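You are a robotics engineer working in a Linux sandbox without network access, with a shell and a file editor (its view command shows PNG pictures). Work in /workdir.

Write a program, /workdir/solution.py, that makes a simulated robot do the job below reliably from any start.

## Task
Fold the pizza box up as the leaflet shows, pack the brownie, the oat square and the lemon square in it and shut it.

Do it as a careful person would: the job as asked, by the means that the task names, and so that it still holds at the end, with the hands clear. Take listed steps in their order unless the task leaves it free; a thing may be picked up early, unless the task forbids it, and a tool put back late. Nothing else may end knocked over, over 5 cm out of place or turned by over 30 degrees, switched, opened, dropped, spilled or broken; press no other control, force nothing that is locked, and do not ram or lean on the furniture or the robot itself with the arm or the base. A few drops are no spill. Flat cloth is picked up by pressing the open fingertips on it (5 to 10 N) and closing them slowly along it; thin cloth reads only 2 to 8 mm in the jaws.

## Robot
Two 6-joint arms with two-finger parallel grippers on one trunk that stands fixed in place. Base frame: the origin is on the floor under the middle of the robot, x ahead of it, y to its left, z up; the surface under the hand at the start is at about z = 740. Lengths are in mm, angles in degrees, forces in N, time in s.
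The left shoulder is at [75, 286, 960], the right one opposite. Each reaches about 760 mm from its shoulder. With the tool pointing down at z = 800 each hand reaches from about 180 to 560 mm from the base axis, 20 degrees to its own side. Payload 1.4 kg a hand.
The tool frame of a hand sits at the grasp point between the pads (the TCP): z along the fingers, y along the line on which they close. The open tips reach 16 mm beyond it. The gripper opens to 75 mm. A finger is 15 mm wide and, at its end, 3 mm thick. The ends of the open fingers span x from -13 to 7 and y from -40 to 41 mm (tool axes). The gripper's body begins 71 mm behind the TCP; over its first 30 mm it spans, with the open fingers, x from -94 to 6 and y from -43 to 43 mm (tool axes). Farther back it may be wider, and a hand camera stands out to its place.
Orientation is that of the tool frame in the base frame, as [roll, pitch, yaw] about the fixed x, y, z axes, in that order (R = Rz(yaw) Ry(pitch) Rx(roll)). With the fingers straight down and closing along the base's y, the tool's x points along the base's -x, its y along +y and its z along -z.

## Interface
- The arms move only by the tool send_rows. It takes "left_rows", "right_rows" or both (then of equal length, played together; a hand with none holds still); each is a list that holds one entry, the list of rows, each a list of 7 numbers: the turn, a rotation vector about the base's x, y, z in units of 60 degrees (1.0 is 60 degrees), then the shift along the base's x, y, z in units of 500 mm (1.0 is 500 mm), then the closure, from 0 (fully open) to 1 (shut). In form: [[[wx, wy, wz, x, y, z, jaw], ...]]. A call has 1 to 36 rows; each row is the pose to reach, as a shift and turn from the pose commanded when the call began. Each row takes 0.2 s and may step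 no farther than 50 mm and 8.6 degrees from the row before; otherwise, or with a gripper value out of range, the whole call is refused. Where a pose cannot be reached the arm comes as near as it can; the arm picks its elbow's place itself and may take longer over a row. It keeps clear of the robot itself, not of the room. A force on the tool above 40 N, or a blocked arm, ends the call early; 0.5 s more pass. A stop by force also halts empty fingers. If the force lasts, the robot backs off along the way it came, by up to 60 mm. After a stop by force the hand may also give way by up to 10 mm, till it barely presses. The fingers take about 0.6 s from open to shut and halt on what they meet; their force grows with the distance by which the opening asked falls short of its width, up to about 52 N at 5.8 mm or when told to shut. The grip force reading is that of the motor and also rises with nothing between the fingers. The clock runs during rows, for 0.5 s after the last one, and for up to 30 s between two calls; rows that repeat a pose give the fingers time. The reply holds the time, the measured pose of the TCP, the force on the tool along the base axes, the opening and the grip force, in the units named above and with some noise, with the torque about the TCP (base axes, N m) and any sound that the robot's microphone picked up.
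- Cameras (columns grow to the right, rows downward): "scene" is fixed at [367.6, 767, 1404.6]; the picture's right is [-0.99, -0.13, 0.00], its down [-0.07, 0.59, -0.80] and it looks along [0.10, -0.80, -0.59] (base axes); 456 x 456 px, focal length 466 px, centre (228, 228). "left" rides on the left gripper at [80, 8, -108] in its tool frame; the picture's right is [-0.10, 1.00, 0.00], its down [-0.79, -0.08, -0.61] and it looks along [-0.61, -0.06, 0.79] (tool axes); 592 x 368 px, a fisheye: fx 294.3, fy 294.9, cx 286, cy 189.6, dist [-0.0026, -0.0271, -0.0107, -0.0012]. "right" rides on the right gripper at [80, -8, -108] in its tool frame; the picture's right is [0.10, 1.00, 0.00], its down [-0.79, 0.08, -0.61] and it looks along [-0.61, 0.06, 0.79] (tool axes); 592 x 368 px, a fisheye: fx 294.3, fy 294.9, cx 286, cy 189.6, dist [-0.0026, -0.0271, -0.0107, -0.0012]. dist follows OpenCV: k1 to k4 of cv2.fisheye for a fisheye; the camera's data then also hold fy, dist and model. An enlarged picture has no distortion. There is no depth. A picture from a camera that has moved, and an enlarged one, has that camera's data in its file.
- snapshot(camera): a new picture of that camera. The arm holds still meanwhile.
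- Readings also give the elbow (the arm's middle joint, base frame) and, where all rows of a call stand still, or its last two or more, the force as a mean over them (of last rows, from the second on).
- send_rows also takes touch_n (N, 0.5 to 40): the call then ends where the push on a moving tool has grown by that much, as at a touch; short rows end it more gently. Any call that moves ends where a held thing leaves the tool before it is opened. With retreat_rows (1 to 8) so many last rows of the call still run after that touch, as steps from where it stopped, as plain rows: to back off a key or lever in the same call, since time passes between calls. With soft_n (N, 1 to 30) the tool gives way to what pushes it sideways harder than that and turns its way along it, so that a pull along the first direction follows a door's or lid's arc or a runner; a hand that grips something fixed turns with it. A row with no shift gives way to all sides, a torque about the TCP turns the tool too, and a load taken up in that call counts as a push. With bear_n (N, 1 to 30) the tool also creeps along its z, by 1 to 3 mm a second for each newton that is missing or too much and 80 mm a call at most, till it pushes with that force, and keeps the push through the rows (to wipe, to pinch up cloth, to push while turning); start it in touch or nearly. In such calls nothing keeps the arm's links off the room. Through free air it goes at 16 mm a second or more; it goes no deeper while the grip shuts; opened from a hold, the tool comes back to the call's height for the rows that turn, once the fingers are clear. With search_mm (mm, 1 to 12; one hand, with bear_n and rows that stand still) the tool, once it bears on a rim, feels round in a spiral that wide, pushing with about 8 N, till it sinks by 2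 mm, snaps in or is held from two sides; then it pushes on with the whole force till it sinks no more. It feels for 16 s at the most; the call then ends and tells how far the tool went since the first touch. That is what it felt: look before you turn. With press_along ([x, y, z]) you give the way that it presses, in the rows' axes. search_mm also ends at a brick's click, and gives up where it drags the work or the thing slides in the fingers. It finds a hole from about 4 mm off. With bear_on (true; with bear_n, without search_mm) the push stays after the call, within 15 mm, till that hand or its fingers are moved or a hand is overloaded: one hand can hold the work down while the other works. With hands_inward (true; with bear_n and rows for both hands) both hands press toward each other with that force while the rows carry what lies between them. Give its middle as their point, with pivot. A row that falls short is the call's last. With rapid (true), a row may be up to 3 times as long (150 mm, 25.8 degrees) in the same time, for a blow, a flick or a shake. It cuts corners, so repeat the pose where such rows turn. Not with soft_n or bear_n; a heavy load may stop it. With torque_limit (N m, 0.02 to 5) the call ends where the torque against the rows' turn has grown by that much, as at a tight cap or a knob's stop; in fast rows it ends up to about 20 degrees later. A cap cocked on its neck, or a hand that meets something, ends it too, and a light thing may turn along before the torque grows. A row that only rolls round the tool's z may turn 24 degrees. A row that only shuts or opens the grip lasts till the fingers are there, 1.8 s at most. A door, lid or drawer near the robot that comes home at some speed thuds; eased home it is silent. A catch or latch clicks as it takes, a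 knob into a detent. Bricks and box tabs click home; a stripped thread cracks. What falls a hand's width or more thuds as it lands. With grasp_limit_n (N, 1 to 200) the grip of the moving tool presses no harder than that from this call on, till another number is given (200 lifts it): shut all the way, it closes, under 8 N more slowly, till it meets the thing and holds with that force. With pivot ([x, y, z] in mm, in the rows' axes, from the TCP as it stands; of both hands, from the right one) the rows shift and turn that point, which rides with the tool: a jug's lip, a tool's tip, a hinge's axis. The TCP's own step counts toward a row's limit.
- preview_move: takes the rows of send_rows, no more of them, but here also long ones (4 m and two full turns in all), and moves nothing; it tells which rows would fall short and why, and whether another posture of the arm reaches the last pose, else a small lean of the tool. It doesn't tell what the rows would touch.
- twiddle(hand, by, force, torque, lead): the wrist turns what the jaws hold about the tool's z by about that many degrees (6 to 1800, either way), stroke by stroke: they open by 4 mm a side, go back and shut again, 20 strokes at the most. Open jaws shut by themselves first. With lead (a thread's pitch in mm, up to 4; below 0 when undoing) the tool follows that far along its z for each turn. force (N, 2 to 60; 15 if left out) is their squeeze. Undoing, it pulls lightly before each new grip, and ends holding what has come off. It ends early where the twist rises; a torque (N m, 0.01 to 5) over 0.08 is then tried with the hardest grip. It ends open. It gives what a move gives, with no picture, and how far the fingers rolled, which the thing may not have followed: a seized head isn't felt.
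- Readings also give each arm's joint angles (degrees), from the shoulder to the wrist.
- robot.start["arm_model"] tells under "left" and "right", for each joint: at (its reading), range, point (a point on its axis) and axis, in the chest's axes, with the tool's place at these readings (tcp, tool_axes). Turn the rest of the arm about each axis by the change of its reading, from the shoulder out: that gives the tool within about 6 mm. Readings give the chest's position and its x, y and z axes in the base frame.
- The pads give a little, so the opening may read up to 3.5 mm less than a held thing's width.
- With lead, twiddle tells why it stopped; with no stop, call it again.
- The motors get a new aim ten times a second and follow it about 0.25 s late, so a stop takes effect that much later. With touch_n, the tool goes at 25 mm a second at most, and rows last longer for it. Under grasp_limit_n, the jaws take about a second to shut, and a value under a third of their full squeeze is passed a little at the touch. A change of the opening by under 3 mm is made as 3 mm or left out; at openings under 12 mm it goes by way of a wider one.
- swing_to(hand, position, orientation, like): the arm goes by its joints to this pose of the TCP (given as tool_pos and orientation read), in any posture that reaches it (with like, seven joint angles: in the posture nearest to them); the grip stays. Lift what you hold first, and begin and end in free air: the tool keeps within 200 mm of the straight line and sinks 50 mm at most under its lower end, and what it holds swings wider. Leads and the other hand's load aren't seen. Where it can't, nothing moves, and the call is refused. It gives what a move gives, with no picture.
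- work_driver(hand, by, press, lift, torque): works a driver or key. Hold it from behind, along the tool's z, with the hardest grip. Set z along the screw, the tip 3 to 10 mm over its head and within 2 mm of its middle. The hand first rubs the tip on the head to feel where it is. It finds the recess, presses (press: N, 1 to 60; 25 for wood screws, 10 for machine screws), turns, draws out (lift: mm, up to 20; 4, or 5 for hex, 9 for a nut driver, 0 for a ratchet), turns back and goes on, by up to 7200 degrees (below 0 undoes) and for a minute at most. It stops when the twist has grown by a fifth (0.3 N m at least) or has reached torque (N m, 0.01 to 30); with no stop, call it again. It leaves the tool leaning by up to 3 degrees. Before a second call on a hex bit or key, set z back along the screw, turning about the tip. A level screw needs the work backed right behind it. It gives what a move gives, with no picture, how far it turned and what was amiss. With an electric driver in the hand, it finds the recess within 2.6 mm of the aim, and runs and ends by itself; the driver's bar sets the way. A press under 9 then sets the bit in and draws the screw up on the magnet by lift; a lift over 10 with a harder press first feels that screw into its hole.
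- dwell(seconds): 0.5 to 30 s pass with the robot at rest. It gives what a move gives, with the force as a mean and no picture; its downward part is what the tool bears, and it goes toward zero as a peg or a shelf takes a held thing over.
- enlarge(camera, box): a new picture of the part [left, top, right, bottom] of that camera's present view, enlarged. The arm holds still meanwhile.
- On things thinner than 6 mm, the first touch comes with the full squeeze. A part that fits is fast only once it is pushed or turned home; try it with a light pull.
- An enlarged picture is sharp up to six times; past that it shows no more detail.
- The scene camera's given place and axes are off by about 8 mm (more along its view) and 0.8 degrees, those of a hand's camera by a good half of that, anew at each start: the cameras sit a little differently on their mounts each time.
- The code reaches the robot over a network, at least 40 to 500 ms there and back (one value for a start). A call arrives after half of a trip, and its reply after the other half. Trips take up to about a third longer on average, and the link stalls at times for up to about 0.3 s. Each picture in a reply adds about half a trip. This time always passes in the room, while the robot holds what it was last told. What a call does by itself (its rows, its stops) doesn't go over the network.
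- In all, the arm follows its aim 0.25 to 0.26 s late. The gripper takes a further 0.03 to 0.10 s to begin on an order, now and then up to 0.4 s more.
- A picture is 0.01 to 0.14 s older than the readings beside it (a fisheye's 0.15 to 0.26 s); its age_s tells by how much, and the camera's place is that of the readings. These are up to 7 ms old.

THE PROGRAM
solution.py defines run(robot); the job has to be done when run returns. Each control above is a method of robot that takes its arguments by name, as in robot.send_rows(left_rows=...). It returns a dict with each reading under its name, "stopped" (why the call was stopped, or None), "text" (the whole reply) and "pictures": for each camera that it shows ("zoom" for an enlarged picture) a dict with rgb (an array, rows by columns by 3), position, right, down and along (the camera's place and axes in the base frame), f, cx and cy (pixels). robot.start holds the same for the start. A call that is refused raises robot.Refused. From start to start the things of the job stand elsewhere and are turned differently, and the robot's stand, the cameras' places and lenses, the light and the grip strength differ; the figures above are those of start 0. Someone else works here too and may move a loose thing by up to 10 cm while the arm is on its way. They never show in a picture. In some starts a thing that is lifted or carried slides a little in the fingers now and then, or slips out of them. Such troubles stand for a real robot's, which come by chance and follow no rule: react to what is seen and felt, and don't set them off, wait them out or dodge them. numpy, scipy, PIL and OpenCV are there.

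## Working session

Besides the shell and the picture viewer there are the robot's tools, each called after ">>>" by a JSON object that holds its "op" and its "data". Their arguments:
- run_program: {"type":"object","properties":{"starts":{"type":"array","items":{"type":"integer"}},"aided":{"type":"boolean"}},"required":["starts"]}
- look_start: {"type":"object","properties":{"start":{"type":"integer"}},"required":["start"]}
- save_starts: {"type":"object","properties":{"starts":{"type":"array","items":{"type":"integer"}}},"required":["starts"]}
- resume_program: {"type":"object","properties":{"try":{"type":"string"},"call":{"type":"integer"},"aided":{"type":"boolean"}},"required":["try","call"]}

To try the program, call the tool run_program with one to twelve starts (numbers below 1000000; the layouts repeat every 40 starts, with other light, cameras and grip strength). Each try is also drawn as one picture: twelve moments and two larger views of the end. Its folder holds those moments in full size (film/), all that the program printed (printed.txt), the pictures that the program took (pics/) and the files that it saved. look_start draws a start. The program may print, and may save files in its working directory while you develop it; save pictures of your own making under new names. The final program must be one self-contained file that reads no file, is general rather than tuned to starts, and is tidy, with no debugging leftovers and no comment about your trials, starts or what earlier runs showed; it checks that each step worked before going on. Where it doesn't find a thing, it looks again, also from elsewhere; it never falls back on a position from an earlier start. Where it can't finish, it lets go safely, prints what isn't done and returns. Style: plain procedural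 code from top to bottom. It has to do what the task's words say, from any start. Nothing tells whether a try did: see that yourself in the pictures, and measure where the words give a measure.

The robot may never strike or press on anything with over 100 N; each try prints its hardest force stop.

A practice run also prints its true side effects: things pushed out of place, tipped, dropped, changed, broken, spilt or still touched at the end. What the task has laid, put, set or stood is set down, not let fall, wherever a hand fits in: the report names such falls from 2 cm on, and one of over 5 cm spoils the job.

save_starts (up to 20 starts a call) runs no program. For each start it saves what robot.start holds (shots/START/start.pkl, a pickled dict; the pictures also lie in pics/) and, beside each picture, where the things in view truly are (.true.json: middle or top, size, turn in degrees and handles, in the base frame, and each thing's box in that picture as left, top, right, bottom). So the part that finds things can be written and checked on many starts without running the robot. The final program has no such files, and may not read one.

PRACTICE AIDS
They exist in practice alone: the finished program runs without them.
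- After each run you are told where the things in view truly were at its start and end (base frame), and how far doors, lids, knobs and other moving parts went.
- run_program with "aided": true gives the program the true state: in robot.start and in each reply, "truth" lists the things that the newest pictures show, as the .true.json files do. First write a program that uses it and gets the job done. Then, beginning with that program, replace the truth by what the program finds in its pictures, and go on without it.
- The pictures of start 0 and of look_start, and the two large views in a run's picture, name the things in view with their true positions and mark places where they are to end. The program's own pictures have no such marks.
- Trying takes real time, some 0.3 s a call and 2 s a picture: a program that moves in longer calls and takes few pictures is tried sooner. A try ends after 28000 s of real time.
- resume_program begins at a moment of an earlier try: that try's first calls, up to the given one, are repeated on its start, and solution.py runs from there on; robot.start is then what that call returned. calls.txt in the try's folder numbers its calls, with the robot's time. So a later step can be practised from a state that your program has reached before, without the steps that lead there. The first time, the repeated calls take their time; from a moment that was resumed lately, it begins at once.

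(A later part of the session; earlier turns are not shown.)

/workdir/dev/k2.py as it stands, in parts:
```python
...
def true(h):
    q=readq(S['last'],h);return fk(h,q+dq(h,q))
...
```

View /workdir/tmp/a.png

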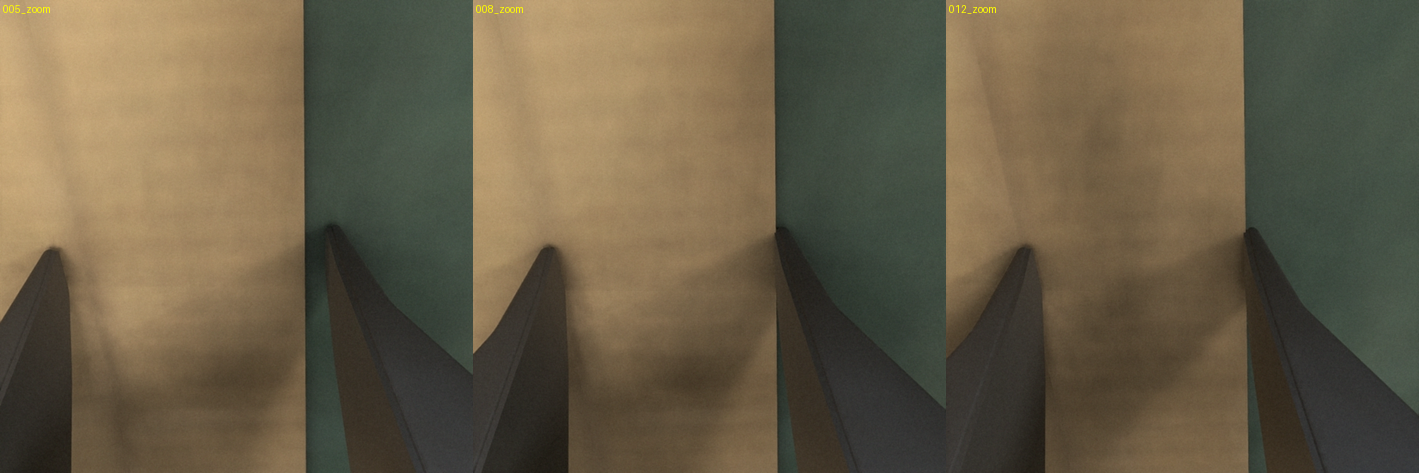

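```bash
cd /workdir; ls; ls dev runs; cat dev/k1.py
```

```text
dev
pics
runs
shots
solution.py
start0
tmp
dev:
flatfit.py
k1.py
k2.py
kin.py
lib0.py
m.py
show.sh
vis0.py

runs:
003_start5
004_start5
005_start1
006_start13
006_start34
006_start35
007_start34
008_start34
009_start34
010_start34
011_start34
012_start34
013_start34
import numpy as np, pickle, time, cv2
from scipy.spatial.transform import Rotation as Rot
np.set_printoptions(precision=1,suppress=True,linewidth=160)
def rot(w):
    return cv2.Rodrigues(np.asarray(w,float))[0]
def rvec(R): return Rot.from_matrix(R).as_rotvec()
def rx(a): return rot([np.radians(a),0,0])
def ry(a): return rot([0,np.radians(a),0])
def rz(a): return rot([0,0,np.radians(a)])
DOWN=np.diag([-1.,1,-1])
JI=[0,1,3,4,5,6]
Q0=np.radians([0,0,90,0,90,0])
QLO=np.radians([-148,-88,2,-88,2,-118]);QHI=np.radians([173,118,175,88,178,118])
def geom(h):
    s=1 if h=='left' else -1
    P=np.array([[60,300*s,919.1],[80,300*s,960],[80,300*s,1224],[325,300*s,1284],[399,300*s,1284],[434.3,300*s,1284]],float)
    A=np.array([[0,0,-s],[0,1,0],[0,1,0],[0,1,0],[0,0,s],[-s,0,0]],float)
    return P,A,np.array([565.3,300*s,1240]),np.array([[0,0,1],[0,1,0],[-1,0,0.]])
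G={h:geom(h) for h in('left','right')}
def fk(h,q,full=False):
    P,A,t,T=G[h];R=np.eye(3);o=np.zeros(3);ps=[];ax=[]
    for i in range(6):
        p=R@P[i]+o;ps.append(p);ax.append(R@A[i])
        R=R@rot(A[i]*(q[i]-Q0[i]));o=p-R@P[i]
    if full: return R@t+o,R@T,np.array(ps),np.array(ax)
    return R@t+o,R@T
def ik(h,p,R,q=None,n=40):
    if q is None:
        s=1 if h=='left' else -1
        a=-s*np.arctan2(p[1]-300*s,p[0]-60);q=np.array([a,.5,1.6,1.,1.57,0])
    q=q.copy()
    for _ in range(n):
        t,T,ps,ax=fk(h,q,True)
        e=np.r_[p-t,200*cv2.Rodrigues(R@T.T)[0].ravel()]
        if np.linalg.norm(e)<.05: break
        J=np.vstack([np.cross(ax,t-ps).T,200*ax.T])
        d=np.linalg.solve(J.T@J+25*np.eye(6),J.T@e); d*=min(1,.5/np.abs(d).max())
        q=np.clip(q+d,QLO,QHI)
    return q,np.linalg.norm(e)
def margin(q): return np.degrees(np.minimum(q-QLO,QHI-q)).min()
```

```bash
cd /workdir; cat dev/k2.py; cat dev/show.sh; cat dev/m.py; sed -n '/^def main/,$p' solution.py
```

```text
HANDS=('left','right')
S={};LOG=[];OUT=[]
FRIC=np.radians([.3,.85,.55,.3,.45,.45])
def say(*a): OUT.append(' '.join(str(x) for x in a))
def save():
    pickle.dump(LOG,open('log.pkl','wb'));open('out.txt','w').write('\n'.join(OUT)+'\n')
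    pickle.dump({k:v for k,v in S.items() if k!='robot'},open('state.pkl','wb'))
def grav(h,q):
    t,T,ps,ax=fk(h,q,True)
    pts=[(1,1.24,(ps[1]+ps[2])/2),(2,.85,(ps[2]+ps[3])/2),(3,.46,(ps[3]+ps[4])/2),(4,.35,ps[5]),(5,.7,t+T@[-40,0,-85])]
    return np.array([sum(ax[j]@np.cross((c-ps[j])/1000,[0,0,-9.81*m]) for l,m,c in pts if l>=j) for j in range(6)])
def dq(h,q):
    x=S['cal'][h];tau=grav(h,q)
    return np.radians(x[0]+x[1]*tau+x[2]*np.tanh(tau/.05))
def readq(r,h):
    return ik(h,np.array(r[h+'_tool_pos']),Rot.from_euler('xyz',r[h+'_orientation'],degrees=True).as_matrix(),np.radians(r[h+'_joint angles'])[JI])[0]
def true(h):
    q=readq(S['last'],h);return fk(h,q+dq(h,q))
def init(robot):
    S['robot']=robot;S['last']=robot.start
    for h in HANDS:
        q=readq(robot.start,h)
        S[h]=dict(q=q,j=float(np.clip(1-robot.start[h+'_gripper_width']/75,0,1)),goal=true(h),qg=q,ff=np.zeros(6))
def keep(r,tag):
    if 'left_tool_pos' in r: S['last']=r
    LOG.append((tag,r,{h:dict(S[h]) for h in HANDS}));return r
KP=np.array([80,80,80,10,10,10.])
def W(p,R,off=(0,0,0),j=None,F=(0,0,0),n=None):
    """tool point off at p (box frame), R in robot-like axes of the box"""
    return dict(p=B(*p),R=S['BR']@rz(90)@R,off=np.array(off,float),j=j,F=S['BR']@np.array(F,float),n=n)
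def WB(p,R,j=None): return dict(p=np.array(p,float),R=R,off=np.zeros(3),j=j,F=np.zeros(3),n=None)
def path(h,way,step,astep):
    p,R=S[h]['goal'];j=S[h]['j'];F=S[h].get('F',np.zeros(3));out=[]
    for w in way:
        off=w['off'];c=p+R@off;j1=j if w['j'] is None else w['j']
        v=rvec(w['R']@R.T);dist=max(np.linalg.norm(w['p']-c),np.linalg.norm(w['p']-w['R']@off-p))
        n=w['n'] or max(1,int(np.ceil(max(dist/step,np.degrees(np.linalg.norm(v))/astep,np.linalg.norm(w['F']-F)/3.5))))
        for k in range(1,n+1):
            t=k/n;R1=rot(v*t)@R;c1=c+(w['p']-c)*t
            out.append((c1-R1@off,R1,j1,c1,F+(w['F']-F)*t))
        p,R,j,_,F=out[-1]
    return out
def play(rows,**kw):
    # rows: hand -> list of (q,jaw)
    n=max(len(v) for v in rows.values())
    for a in range(0,n,36):
        arg={}
        for h,v in rows.items():
            p0,R0=fk(h,S[h]['q']);rr=[]
            for k in range(a,min(n,a+36)):
                q,j=v[min(k,len(v)-1)];p,R=fk(h,q)
                rr.append([*(np.degrees(rvec(R@R0.T))/60),*((p-p0)/500),j])
            arg[h+'_rows']=[rr];S[h]['q']=q;S[h]['j']=j
        r=keep(S['robot'].send_rows(**arg,**kw),'move')
        if r['stopped']: say('!!',r['stopped'])
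        lines=[l for l in r['text'].split('\n') if not l.startswith(('left_','right_','chest','time','left joints','right joints'))]
        if lines: say('!!!',lines)
        if 'out of reach' in r['text'] or r['stopped']: raise RuntimeError('fell short')
    return r
def go(left=None,right=None,step=30,astep=6.5,hold=0,ff=1,**kw):
    rows={}
    for h,way in(('left',left),('right',right)):
        if way is None: continue
        if isinstance(way,dict): way=[way]
        rows[h]=[];s=S[h]
        for p,R,j,c,F in path(h,way,step,astep):
            q,e=ik(h,p,R,s['qg']+dq(h,s['qg']))
            if e>.5: say('UNREACHABLE',h,p,round(e,1),np.degrees(q))
            _,_,ps,ax=fk(h,q,True);push=np.cross(ax,c-ps)@F/1000/KP
            q=q-dq(h,q);s['F']=F;s['off']=R.T@(c-p)
            s['ff']=np.clip(s['ff']+3*(q-s['qg']),-FRIC,FRIC)*ff
            s['qg']=q;s['goal']=(p,R);rows[h].append((np.clip(q+s['ff']+push,QLO+.02,QHI-.02),j))
        rows[h]+=rows[h][-1:]*hold
    return play(rows,**kw)
def snap(c): return keep(S['robot'].snapshot(camera=c),'snap')
def zoom(c,box): return keep(S['robot'].enlarge(camera=c,box=[int(b) for b in box]),'zoom')
def zoom_at(P,mm):
    cam=S['scene'];d=np.array(P)-cam['position'];z=d@cam['along']
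    u=np.array([cam['cx']+cam['f']*(d@cam['right'])/z,cam['cy']+cam['f']*(d@cam['down'])/z]);r=cam['f']*mm/2/z
    u=np.clip(u,r,456-r)
    return zoom('scene',[u[0]-r,u[1]-r,u[0]+r,u[1]+r])
def truth():
    return {t['name'].replace('pizza box ',''):t for t in LOG[-1][1]['truth']}
def angles():
    T=truth();b=T.get('pizza box',{})
    return f"{b.get('centre')} {b.get('yaw')} t{b.get('tilt')} "+' '.join(''.join(w[0] for w in n.split())+f"={t['now']:.0f}" for n,t in sorted(T.items()) if 'now' in t and abs(t['now'])>.5)
def force(h):
    q=readq(S['last'],h);p,R,ps,ax=fk(h,q,True);c=p+R@S[h].get('off',np.zeros(3))
    w=1/np.array([.4,1.3,.8,.1,.08,.08])
    return np.linalg.lstsq(np.cross(ax,c-ps)/1000*w[:,None],KP*(S[h]['q']-q)*w,rcond=None)[0]
def rep(tag,*hs):
    t=''
    for h in hs:
        p,R=true(h);g,GR=S[h]['goal'];off=S[h].get('off',np.zeros(3))
        t+=f" {h[0]} {toB(g+GR@off)} e{S['BR'].T@(p+R@off-g-GR@off)} F{S['BR'].T@force(h)} w{S['last'][h+'_gripper_width']:.0f}"
    say(len(LOG),tag,' '.join(t.split()),'|',angles())
def toB(p): return S['BR'].T@(p-S['Bp'])
def B(x,y,z): return S['Bp']+S['BR']@[x,y,z]
def setbox():
    b=truth()['pizza box'] if LOG else [t for t in S['robot'].start['truth'] if t['name']=='pizza box'][0]
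    S['Bp']=np.array([*b['centre'][:2],740.]);S['BR']=rz(b['yaw'])
CAL34={'left':np.array([[-0.03,0.05,-0.2,-0.85,0.97,-0.78],[0,-0.02,0.24,-0.05,-0.45,0],[0,0.01,-0.02,0.13,0.03,0.06]]),
 'right':np.array([[-0.91,0.57,-0.25,-0.35,-0.75,-1.6],[0,0.01,0.19,-0.15,-0.11,0.03],[0,0.06,-0.03,0.54,0.04,0.83]])}
def pose(tip,R,off,j): return (np.array(tip)-R@off,R,j)

def run(robot):
    S['cal']=CAL34;init(robot);setbox();S['scene']=robot.start['pictures']['scene']
    try: main()
    finally: save()

def can(h,poses):
    p0,R0=fk(h,S[h]['q'])
    rr=[[*(np.degrees(rvec(R@R0.T))/60),*((p-p0)/500),S[h]['j']] for p,R in poses]
    return S['robot'].preview_move(**{h+'_rows':[rr]})['text']
#!/bin/bash
# show.sh cols scale [skip]
cd /workdir; R=$(ls -dt runs/* | head -1); echo $R; cat $R/out.txt; F=$(ls $R/pics/*.png | grep -v /000_ | tail -n +${3:-1}); [ -n "$F" ] && dev/m.py tmp/a.png ${1:-3} ${2:-1} $F
#!/usr/bin/env python3
# usage: m.py out cols scale files...
import sys,numpy as np,os
from PIL import Image, ImageDraw
out,cols,scale=sys.argv[1],int(sys.argv[2]),float(sys.argv[3]); fs=sys.argv[4:]
ims=[Image.open(f).convert('RGB') for f in fs]
ims=[i.resize((int(i.width*scale),int(i.height*scale)),Image.LANCZOS) for i in ims]
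w=max(i.width for i in ims);h=max(i.height for i in ims)
M=Image.new('RGB',(w*cols,h*((len(ims)+cols-1)//cols)))
for k,im in enumerate(ims):
    ImageDraw.Draw(im).text((3,3),os.path.basename(fs[k])[:-4],fill=(255,255,0))
    M.paste(im,(w*(k%cols),h*(k//cols)))
M.save(out)
def main():
    go(left=WB([330,200,900],DOWN,0),right=WB([330,-300,950],DOWN,0))
    for w,P,N in((56,18,8),(56,18,12)):
        setbox();say(w,P,N)
        j=1-w/75;f=np.array([0,-w/2-1,14]);X=-72;Y=0
        R=rx(-4.5)@DOWN
        go(left=[W((X,Y,60),R,f,j),W((X,Y,10),R,f,j)]);rep('above','left')
        go(left=[W((X,Y,3),R,f,j,n=2),W((X,Y,3),R,f,j,(0,0,-P))]);rep('press','left')
        zoom('left',[210,100,390,220])
        go(left=W((X,Y,3),R,f,1,(0,0,-P)),hold=4,grasp_limit_n=N);rep('squeeze','left')
        zoom('left',[210,100,390,220])
        for a in (0,5,10,15,20,30,40):
            go(left=W((X,Y,3),rx(a)@DOWN,f,1,(0,0,-P)));rep('tilt','left')
            if a==10: zoom('left',[210,100,390,220])
            if a>10 and truth()['left side']['now']<3: break
        go(left=W((X,Y,3),rx(a)@DOWN,f,.1,(0,0,0)));rep('open','left')
        go(left=W((X,Y,60),rx(a)@DOWN,f,.1,(0,0,0)));rep('off','left')
        if truth()['left side']['now']>3: break
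    for k in range(2): keep(S['robot'].dwell(seconds=10),'dwell');rep('wait')
```

View /workdir/start0/pics/000_scene.png

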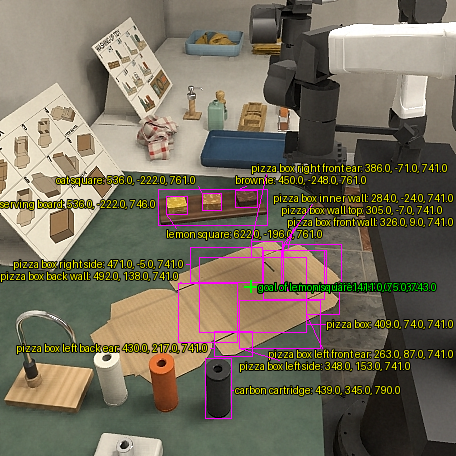

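```bash
cd /workdir; ls -R runs/013_start34 | head -50; ls tmp pics; cat runs/013_start34/out.txt; python3 -c "
import json
d=json.load(open('shots/34/pics/000_scene.true.json'))
print(type(d))
for t in (d if isinstance(d,list) else d.get('things',d)): print(t)
" | cut -c1-400
```

```text
runs/013_start34:
calls.txt
film
film.png
log.pkl
out.txt
pics
printed.txt
solution.py
state.pkl

runs/013_start34/film:
00_0s.png
01_6s.png
02_6s.png
03_12s.png
04_12s.png
05_18s.png
06_18s.png
07_33s.png
08_33s.png
09_43s.png
10_43s.png
11_43s.png

runs/013_start34/pics:
000_left.json
000_left.png
000_right.json
000_right.png
000_scene.json
000_scene.png
005_zoom.json
005_zoom.png
008_zoom.json
008_zoom.png
012_zoom.json
012_zoom.png
pics:

tmp:
a.png
b.png
cal.py
flat.pkl
montage.py
ortho.png
scene0.png
scene12.png
scene24.png
stiff.py
stiff2.py
t1.py
56 18 8
2 above l [-72. 0. 10.] e[-0.5 -1.5 -2. ] F[0. 0.1 1.3] w56 | [347.0, 99.0, 741.0] -90.0 t0 
3 press l [-72. 0. 3.] e[-3.1 -2. -1.3] F[ 0.6 0. -16.4] w56 | [347.0, 99.0, 741.0] -90.0 t0 
5 squeeze l [-72. 0. 3.] e[-6.5 -2.1 -2.5] F[ 1.2 -0.2 -17. ] w45 | [347.0, 102.0, 741.0] -90.0 t0 
7 tilt l [-72. 0. 3.] e[-4.2 -2.4 -2.5] F[ 0.7 -0.6 -19.1] w45 | [347.0, 102.0, 741.0] -90.0 t0 ls=3
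8 tilt l [-72. 0. 3.] e[-4. -2.3 -2.6] F[ 0.4 -0.5 -18.4] w44 | [347.0, 102.0, 741.0] -90.0 t0 ls=8
9 tilt l [-72. 0. 3.] e[-3.4 -2.4 -2.9] F[ 0.2 -0.3 -16.9] w44 | [347.0, 102.0, 741.0] -90.0 t0 ls=13
11 tilt l [-72. 0. 3.] e[-2.5 -2.2 -3.1] F[ 0.2 -0.1 -16.4] w44 | [347.0, 102.0, 741.0] -90.0 t0 ls=18
12 tilt l [-72. 0. 3.] e[-2. -1.9 -3.6] F[ 0.3 0.1 -15.5] w44 | [347.0, 102.0, 741.0] -90.0 t0 ls=23
13 tilt l [-72. 0. 3.] e[-0.6 -2.4 -4.4] F[ 0.9 0.5 -13.8] w44 | [347.0, 102.0, 741.0] -90.0 t0 ls=33
14 tilt l [-72. 0. 3.] e[ 0.6 -2.2 -5.3] F[ 1. 0.6 -14.8] w43 | [347.0, 102.0, 741.0] -90.0 t0 ls=43
15 open l [-72. 0. 3.] e[-10.8 -3.2 5.3] F[ 1.9 0.1 -1. ] w67 | [347.0, 101.0, 741.0] -90.0 t0 ls=16
16 off l [-72. 0. 60.] e[-2.3 3. 1.8] F[1.8 0.3 2.3] w67 | [347.0, 101.0, 741.0] -90.0 t0 ls=16
17 wait  | [347.0, 101.0, 741.0] -90.0 t0 ls=16
18 wait  | [347.0, 101.0, 741.0] -90.0 t0 ls=16
<class 'dict'>
{'name': 'pizza box', 'centre': [347.0, 99.0, 741.0], 'size': [153.0, 163.0, 3.0], 'yaw': -90.0, 'tilt': 0, 'foot_top_z': [740.0, 743.0], 'box': [185, 260, 293, 354]}
{'name': 'brownie', 'centre': [446.0, -125.0, 761.0], 'size': [48.0, 48.0, 19.0], 'yaw': 171.0, 'tilt': 0, 'foot_top_z': [752.0, 771.0], 'box': [221, 188, 249, 212]}
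{'name': 'pizza box inside', 'top': [348.0, 99.0, 743.0], 'size': [126.0, 126.0], 'yaw': -90.0}
{'name': 'oat square', 'centre': [426.0, -213.0, 761.0], 'size': [48.0, 48.0, 19.0], 'yaw': 161.0, 'tilt': 0, 'foot_top_z': [752.0, 771.0]}
{'name': 'lemon square', 'centre': [407.0, -301.0, 761.0], 'size': [48.0, 48.0, 19.0], 'yaw': 170.0, 'tilt': 0, 'foot_top_z': [752.0, 771.0]}
{'name': 'pizza box right front ear', 'centre': [239.0, -1.0, 741.0], 'handles': [[217.0, 3.0, 741.0]], 'moves': 'turns', 'axis': [0.0, 1.0, 0.0], 'pivot': [269.0, -2.0, 741.0], 'now': -0.0, 'shut_open': [90.0, 0.0], 'box': [292, 267, 325, 294]}
{'name': 'pizza box front wall', 'centre': [241.0, 99.0, 741.0], 'moves': 'turns', 'axis': [0.0, 1.0, 0.0], 'pivot': [265.0, 99.0, 741.0], 'now': -0.0, 'shut_open': [90.0, 0.0], 'box': [268, 285, 316, 365]}
{'name': 'pizza box wall top', 'centre': [215.0, 99.0, 741.0], 'moves': 'turns', 'axis': [0.0, 1.0, 0.0], 'pivot': [218.0, 99.0, 741.0], 'now': -0.0, 'shut_open': [90.0, 0.0], 'box': [294, 294, 319, 364]}
{'name': 'pizza box right side', 'centre': [347.0, -2.0, 741.0], 'moves': 'turns', 'axis': [-1.0, 0.0, 0.0], 'pivot': [347.0, 22.0, 741.0], 'now': 0.0, 'shut_open': [90.0, 0.0], 'box': [218, 243, 298, 284]}
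{'name': 'pizza box inner wall', 'centre': [188.0, 99.0, 741.0], 'handles': [[173.0, 99.0, 741.0]], 'moves': 'turns', 'axis': [0.0, 1.0, 0.0], 'pivot': [211.0, 99.0, 741.0], 'now': -0.0, 'shut_open': [90.0, 0.0], 'box': [297, 295, 341, 371]}
{'name': 'pizza box left front ear', 'centre': [239.0, 199.0, 741.0], 'handles': [[217.0, 189.0, 741.0]], 'moves': 'turns', 'axis': [0.0, 1.0, 0.0], 'pivot': [269.0, 199.0, 741.0], 'now': -0.0, 'shut_open': [90.0, 0.0], 'box': [258, 355, 297, 385]}
{'name': 'pizza box left side', 'centre': [347.0, 199.0, 741.0], 'moves': 'turns', 'axis': [1.0, 0.0, 0.0], 'pivot': [347.0, 175.0, 741.0], 'now': 0.0, 'shut_open': [90.0, 0.0], 'box': [176, 323, 266, 378]}
{'name': 'pizza box right back ear', 'centre': [451.0, -1.0, 741.0], 'handles': [[471.0, 3.0, 741.0]], 'moves': 'turns', 'axis': [0.0, -1.0, 0.0], 'pivot': [425.0, -2.0, 741.0], 'now': 0.0, 'shut_open': [90.0, 0.0], 'box': [195, 239, 226, 259]}
{'name': 'pizza box back wall', 'centre': [452.0, 99.0, 741.0], 'moves': 'turns', 'axis': [0.0, -1.0, 0.0], 'pivot': [428.0, 99.0, 741.0], 'now': -0.0, 'shut_open': [90.0, 0.0], 'box': [163, 253, 216, 323]}
{'name': 'serving board', 'centre': [426.0, -213.0, 746.0], 'size': [110.0, 270.0, 12.0], 'yaw': 167.0, 'tilt': 0, 'foot_top_z': [740.0, 752.0], 'box': [204, 145, 304, 230]}
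{'name': 'pizza box left back ear', 'centre': [451.0, 199.0, 741.0], 'handles': [[471.0, 189.0, 741.0]], 'moves': 'turns', 'axis': [0.0, -1.0, 0.0], 'pivot': [425.0, 199.0, 741.0], 'now': 0.0, 'shut_open': [90.0, 0.0], 'box': [152, 315, 186, 345]}
```

View /workdir/runs/013_start34/film.png

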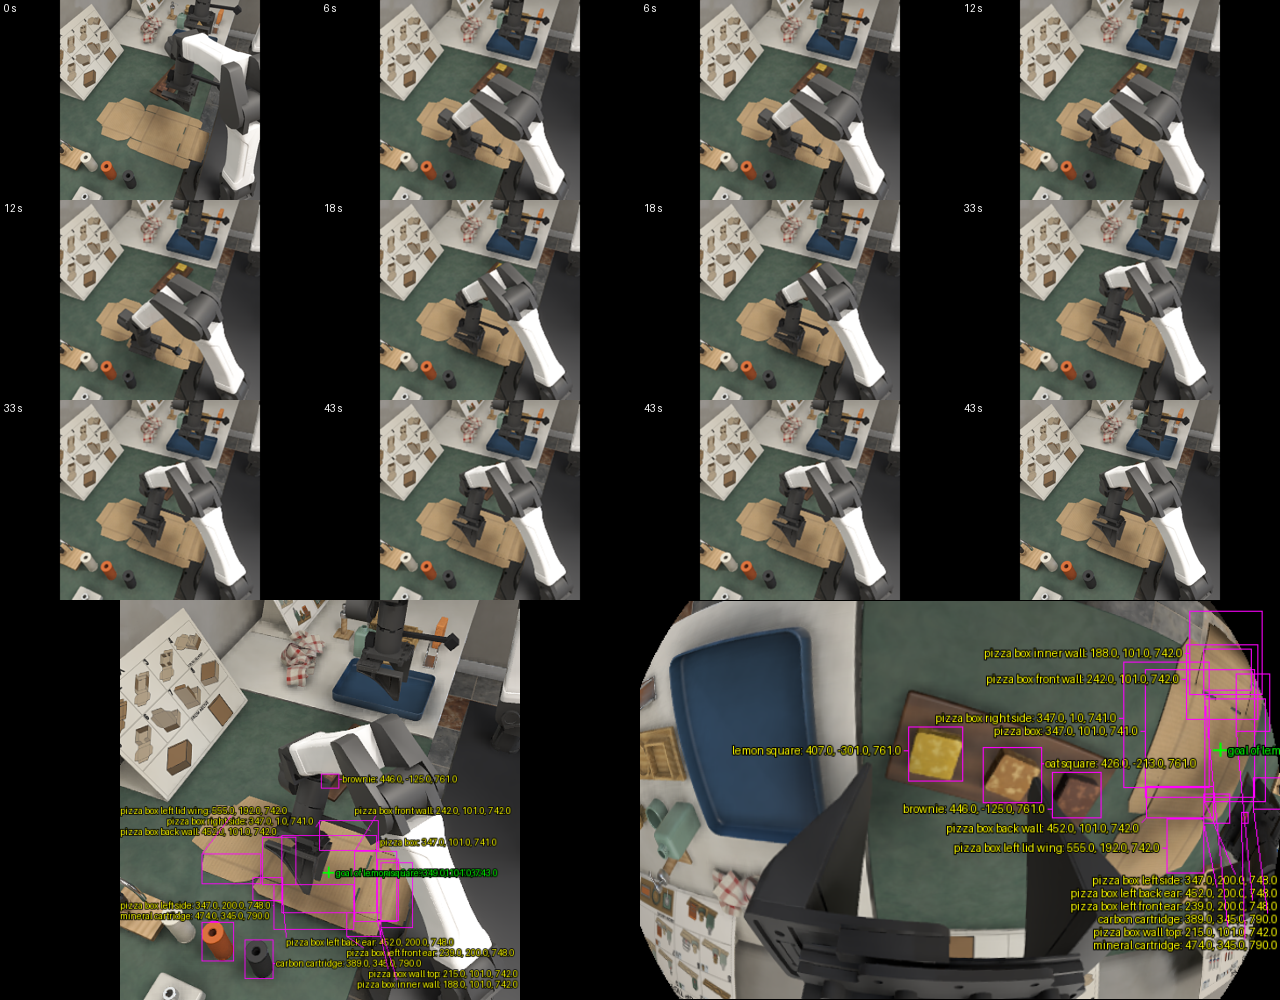

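```bash
cd /workdir; ls runs/003_start5/pics runs/004_start5/pics runs/005_start1/pics | grep png | head -80; cat dev/vis0.py; cat dev/flatfit.py; cat tmp/cal.py
```

```text
000_left.png
000_right.png
000_scene.png
001_zoom.png
002_zoom.png
003_zoom.png
004_zoom.png
005_zoom.png
006_zoom.png
007_zoom.png
000_left.png
000_right.png
000_scene.png
003_left.png
004_zoom.png
006_left.png
007_zoom.png
010_left.png
011_zoom.png
013_left.png
014_zoom.png
016_left.png
017_zoom.png
020_left.png
021_zoom.png
023_left.png
024_zoom.png
027_left.png
028_zoom.png
030_left.png
031_zoom.png
034_zoom.png
035_zoom.png
036_left.png
038_zoom.png
039_zoom.png
040_left.png
043_zoom.png
044_zoom.png
045_left.png
047_zoom.png
048_zoom.png
049_left.png
000_left.png
000_right.png
000_scene.png
002_zoom.png
003_zoom.png
004_zoom.png
005_zoom.png
006_zoom.png
007_zoom.png
008_zoom.png
009_zoom.png
010_zoom.png
011_zoom.png
014_zoom.png
015_zoom.png
017_zoom.png
018_zoom.png
import numpy as np, cv2, pickle
from scipy.spatial.transform import Rotation as Rot
from PIL import Image
def project(cam,P):
    d=(np.asarray(P,float)-cam['position'])@np.array([cam['right'],cam['down'],cam['along']]).T
    if cam.get('model')=='fisheye':
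        r=np.hypot(d[...,0],d[...,1])+1e-9; t=np.arctan2(r,d[...,2]); k=cam['dist']
        s=t*(1+k[0]*t**2+k[1]*t**4+k[2]*t**6+k[3]*t**8)/r
        return np.stack([cam['cx']+cam['f']*d[...,0]*s,cam['cy']+cam['fy']*d[...,1]*s],-1)
    return np.stack([cam['cx']+cam['f']*d[...,0]/d[...,2],cam['cy']+cam.get('fy',cam['f'])*d[...,1]/d[...,2]],-1)
def rect(cam,c,yaw,xs,ys,z=743,off=0.5):
    a=np.radians(yaw);X,Y=np.meshgrid(xs,ys)
    P=np.stack([c[0]+X*np.cos(a)-Y*np.sin(a),c[1]+X*np.sin(a)+Y*np.cos(a),0*X+z],-1)
    u=(project(cam,P)-off).astype('f4')
    return cv2.remap(cam['rgb'],u[...,0],u[...,1],cv2.INTER_CUBIC)
import sys; sys.path.insert(0,'/workdir/dev')
from k1 import *
from vis0 import project
from scipy.ndimage import map_coordinates
from scipy.optimize import least_squares
from PIL import Image
HALF=[(0,318.5),(54.8,318.5),(66.4,280.4),(71.9,280.4),(72,273),(109.7,258.1),(109.8,176.7),(102.6,162.3),(94.8,150),(86.9,141.1),(79,135.9),(72,134.2),(72,128.4),(75.5,128.4),(75.5,80),(78.7,80),(78.7,131.9),(110.5,131.9),(120,112.4),(120,78.25),(121.9,78.25),(121.9,-78.25),(119.9,-78.25),(119.8,-117.2),(109.6,-136.9),(78.6,-136.9),(78.6,-80),(76.3,-80),(76.3,-128.2),(72.4,-128.2),(69.6,-178.4),(58.5,-178.4),(56.8,-181.7),(25.4,-181.7),(24,-178.4),(0,-178.4)]
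SLOT=[(23.1,-72.1),(23.1,-76.6),(59.5,-76.6),(59.5,-72.1),(23.1,-72.1)]
def samples(step=5):
    P=[];N=[];I=[]
    k=0
    for poly in(HALF,SLOT):
        for a,b in zip(poly[:-1],poly[1:]):
            a=np.array(a);b=np.array(b);L=np.linalg.norm(b-a);k+=1
            if L<8: continue
            n=np.array([-(b-a)[1],(b-a)[0]])/L
            m=max(1,int((L-4)/step))
            for t in (np.arange(m)+.5)/m:
                p=a+(b-a)*(2+t*(L-4))/L
                for s in(1,-1): P.append([p[0]*s,p[1],0]);N.append([n[0]*s,n[1],0]);I.append(k)
    return np.array(P),np.array(N),np.array(I)
P0,N0,I0=samples()
def camof(c,p,R): return {**c,'position':p,'right':R[:,0],'down':R[:,1],'along':R[:,2]}
def camR(c): 
    U,_,V=np.linalg.svd(np.array([c['right'],c['down'],c['along']]).T);return U@V
def fit(c,Bp,BR,show=None):
    img=np.log(cv2.GaussianBlur(c['rgb'].astype('f4'),(0,0),.7)+12)
    chro=img[...,0]-img[...,1]; red=img[...,0]
    dark=cv2.dilate((cv2.erode(((chro<.07)&(chro>-.05)&(c['rgb'].max(2)<125)).astype('u1'),np.ones((5,5)))),np.ones((13,13)))
    P=P0@BR.T+Bp;N=N0@BR.T
    p=c['position'].copy();R=camR(c)
    for rng,sc in((26,6),(20,4),(12,2),(6,1),(3,.5),(2,.3),(2,.3)):
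        cc=camof(c,p,R);u=project(cc,P)-.5;T=np.cross(N,[0,0,1]);t=project(cc,P+T*.1)-.5-u;n=np.stack([t[:,1],-t[:,0]],1);n/=np.linalg.norm(n,axis=1)[:,None]
        n*=np.sign(((project(cc,P+N*.1)-.5-u)*n).sum(1))[:,None]
        s=np.arange(-rng-1,rng+1.01,.25);U=u[:,None]+n[:,None]*s[None,:,None]
        f=red if rng<5 else chro*2.5
        v=map_coordinates(f,[U[...,1],U[...,0]],order=1,mode='nearest')
        if rng<5: v=np.exp(v);v/=v[:,:8].mean(1,keepdims=True)
        g=v[:,:-8]-v[:,8:];k=g.argmax(1);gm=g.max(1);d=s[4:-4][k]
        kk=np.clip(k,1,g.shape[1]-2);a,b,e=[g[np.arange(len(k)),kk+j] for j in(-1,0,1)];d=d+np.clip(.25*.5*(a-e)/(a-2*b+e-1e-9),-.2,.2)
        m=u+n*d[:,None];mi=np.round(m).astype(int)
        ok=(gm>.15)&(k>0)&(k<g.shape[1]-1)&(m[:,0]>3)&(m[:,0]<588)&(m[:,1]>3)&(m[:,1]<364)&(np.hypot(u[:,0]-286,u[:,1]-190)<285)&((P-p)@R[:,2]>20)
        ok[ok]&=dark[mi[ok,1],mi[ok,0]]==0
        if rng>5: ok&=~np.isin(I0,[14,16,26,28,36,38])
        p0=c['position'];R0=camR(c)
        def res(x):
            return np.r_[((project(camof(c,p0+x[:3],rot(x[3:]/200)@R0),P[ok])-.5-m[ok])*n[ok]).sum(1),x*.05]
        x=least_squares(res,np.r_[p-p0,200*rvec(R@R0.T)],loss='cauchy',f_scale=sc);r=x.fun[:-6]
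        p=p0+x.x[:3];R=rot(x.x[3:]/200)@R0
    if show:
        im=cv2.resize(c['rgb'],None,fx=2,fy=2)
        for a,o in zip(project(camof(c,p,R),P),ok): cv2.circle(im,(int(a[0]*2),int(a[1]*2)),1,(0,0,255) if o else (255,0,0),-1)
        Image.fromarray(im).save(show)
    return p,R,ok,r,m,n
if __name__=='__main__':
    out=[]
    for run in sys.argv[1:]:
        L=pickle.load(open(f'/workdir/runs/{run}/log.pkl','rb'))
        for i,(t,r,S) in enumerate(L):
            if t!='snap': last=r; continue
            h=list(r['pictures'])[0];c=r['pictures'][h]
            b=[t for t in r['truth'] if t['name']=='pizza box'][0]
            Bp=np.array([*b['centre'][:2],743]);BR=rz(b['yaw'])
            p,R,ok,res,m,n=fit(c,Bp,BR)
            if i%8==1: print(run,h,i,p-c['position'],np.degrees(rvec(R@camR(c).T)),ok.sum(),round(np.median(abs(res)),2))
            out.append(dict(run=run,h=h,c=c,p=p,R=R,ok=ok,res=res,m=m,n=n,last=last,Bp=Bp,BR=BR,cmd=S[h]))
    pickle.dump(out,open('/workdir/tmp/flat.pkl','wb'))
    print(np.sort([round(np.median(abs(o['res'])),2) for o in out])[-12:]*100)
import sys; sys.path.insert(0,'/workdir/dev')
from flatfit import *
np.set_printoptions(precision=2,suppress=True,linewidth=170)
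D=pickle.load(open('/workdir/tmp/flat.pkl','rb'))
def grav(h,q):
    t,T,ps,ax=fk(h,q,True)
    pts=[(1,1.24,(ps[1]+ps[2])/2),(2,.85,(ps[2]+ps[3])/2),(3,.46,(ps[3]+ps[4])/2),(4,.35,ps[5]),(5,.7,t+T@[-40,0,-85])]
    return np.array([sum(ax[j]@np.cross((c-ps[j])/1000,[0,0,-9.81*m]) for l,m,c in pts if l>=j) for j in range(6)])
groups={}
for o in D:
    h=o['h'];l=o['last'];o['q']=np.radians(l[h+'_joint angles'])[JI]
    o['tp']=np.array(l[h+'_tool_pos']);o['tR']=Rot.from_euler('xyz',l[h+'_orientation'],degrees=True).as_matrix()
    p,R=fk(h,o['q']);o['fkerr']=np.r_[o['tp']-p,np.degrees(rvec(o['tR']@R.T))]
    o['cp']=o['tR'].T@(o['c']['position']-o['tp']);o['cR']=o['tR'].T@camR(o['c'])
    o['tau']=grav(h,o['q']);qc,_=ik(h,o['cmd']['p'],o['cmd']['R'],o['q']);o['lag']=np.degrees(qc-o['q'])
    o['q']=ik(h,o['tp'],o['tR'],o['q'])[0]
    groups.setdefault((o['run'],h),[]).append(o)
print('fk vs reading',np.mean([o['fkerr'] for o in D],0),np.std([o['fkerr'] for o in D],0))
print(D[0]['cp'],D[0]['cR'].T.ravel().round(4).tolist(),D[30]['cp'])
def resid(o,x):
    h=o['h'];dq=np.radians(x[:6]+x[6:12]*o['tau']+x[12:18]*np.tanh(o['lag']/.15)+x[30:36]*np.tanh(o['tau']/.05))
    p,R=fk(h,o['q']+dq);cp=p+R@(o['cp']+x[18:21]);cR=R@rot(np.radians(x[21:24]))@o['cR']
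    W=rot(np.radians(x[27:30]));cp=W@(cp-o['Bp'])+o['Bp']+x[24:27];cR=W@cR
    dR=o['R']@cR.T
    tip=p+R@[0,0,16]
    return np.r_[dR@(tip-cp)+o['p']-tip,np.degrees(rvec(dR))]
if __name__=='__main__':
  for name,pri in (('off',[3]*6+[1e-4]*12+[5]*3+[.6]*3+[.4]*3+[.01,.01,.3]+[1e-4]*6),('off+flex',[3]*6+[1]*6+[1e-4]*6+[5]*3+[.6]*3+[.4]*3+[.01,.01,.3]+[1e-4]*6),('all',[3]*6+[1]*12+[5]*3+[.6]*3+[.4]*3+[.01,.01,.3]+[1]*6)):
    print(name)
    for k,g in groups.items():
        f=lambda x:np.r_[np.concatenate([resid(o,x)/[.3,.3,.3,.1,.1,.1] for o in g]),x/pri]
        x=least_squares(f,np.zeros(36),loss='soft_l1').x
        print(k,'rms',np.sqrt(np.mean([resid(o,x)**2 for o in g],0)))
        if name=='all': print('   off',x[:6],'flex',x[6:12],'\n   lash',x[12:18],'glash',x[30:36],'cam',x[18:24])
```

```bash
cd /workdir; dev/m.py tmp/a.png 4 0.8 runs/004_start5/pics/0{04,07,11,14,17,21,24,28}_zoom.png; dev/m.py tmp/b.png 4 0.8 runs/003_start5/pics/00{1,2,3,4,5,6,7}_zoom.png
```

```text
(no output)
```

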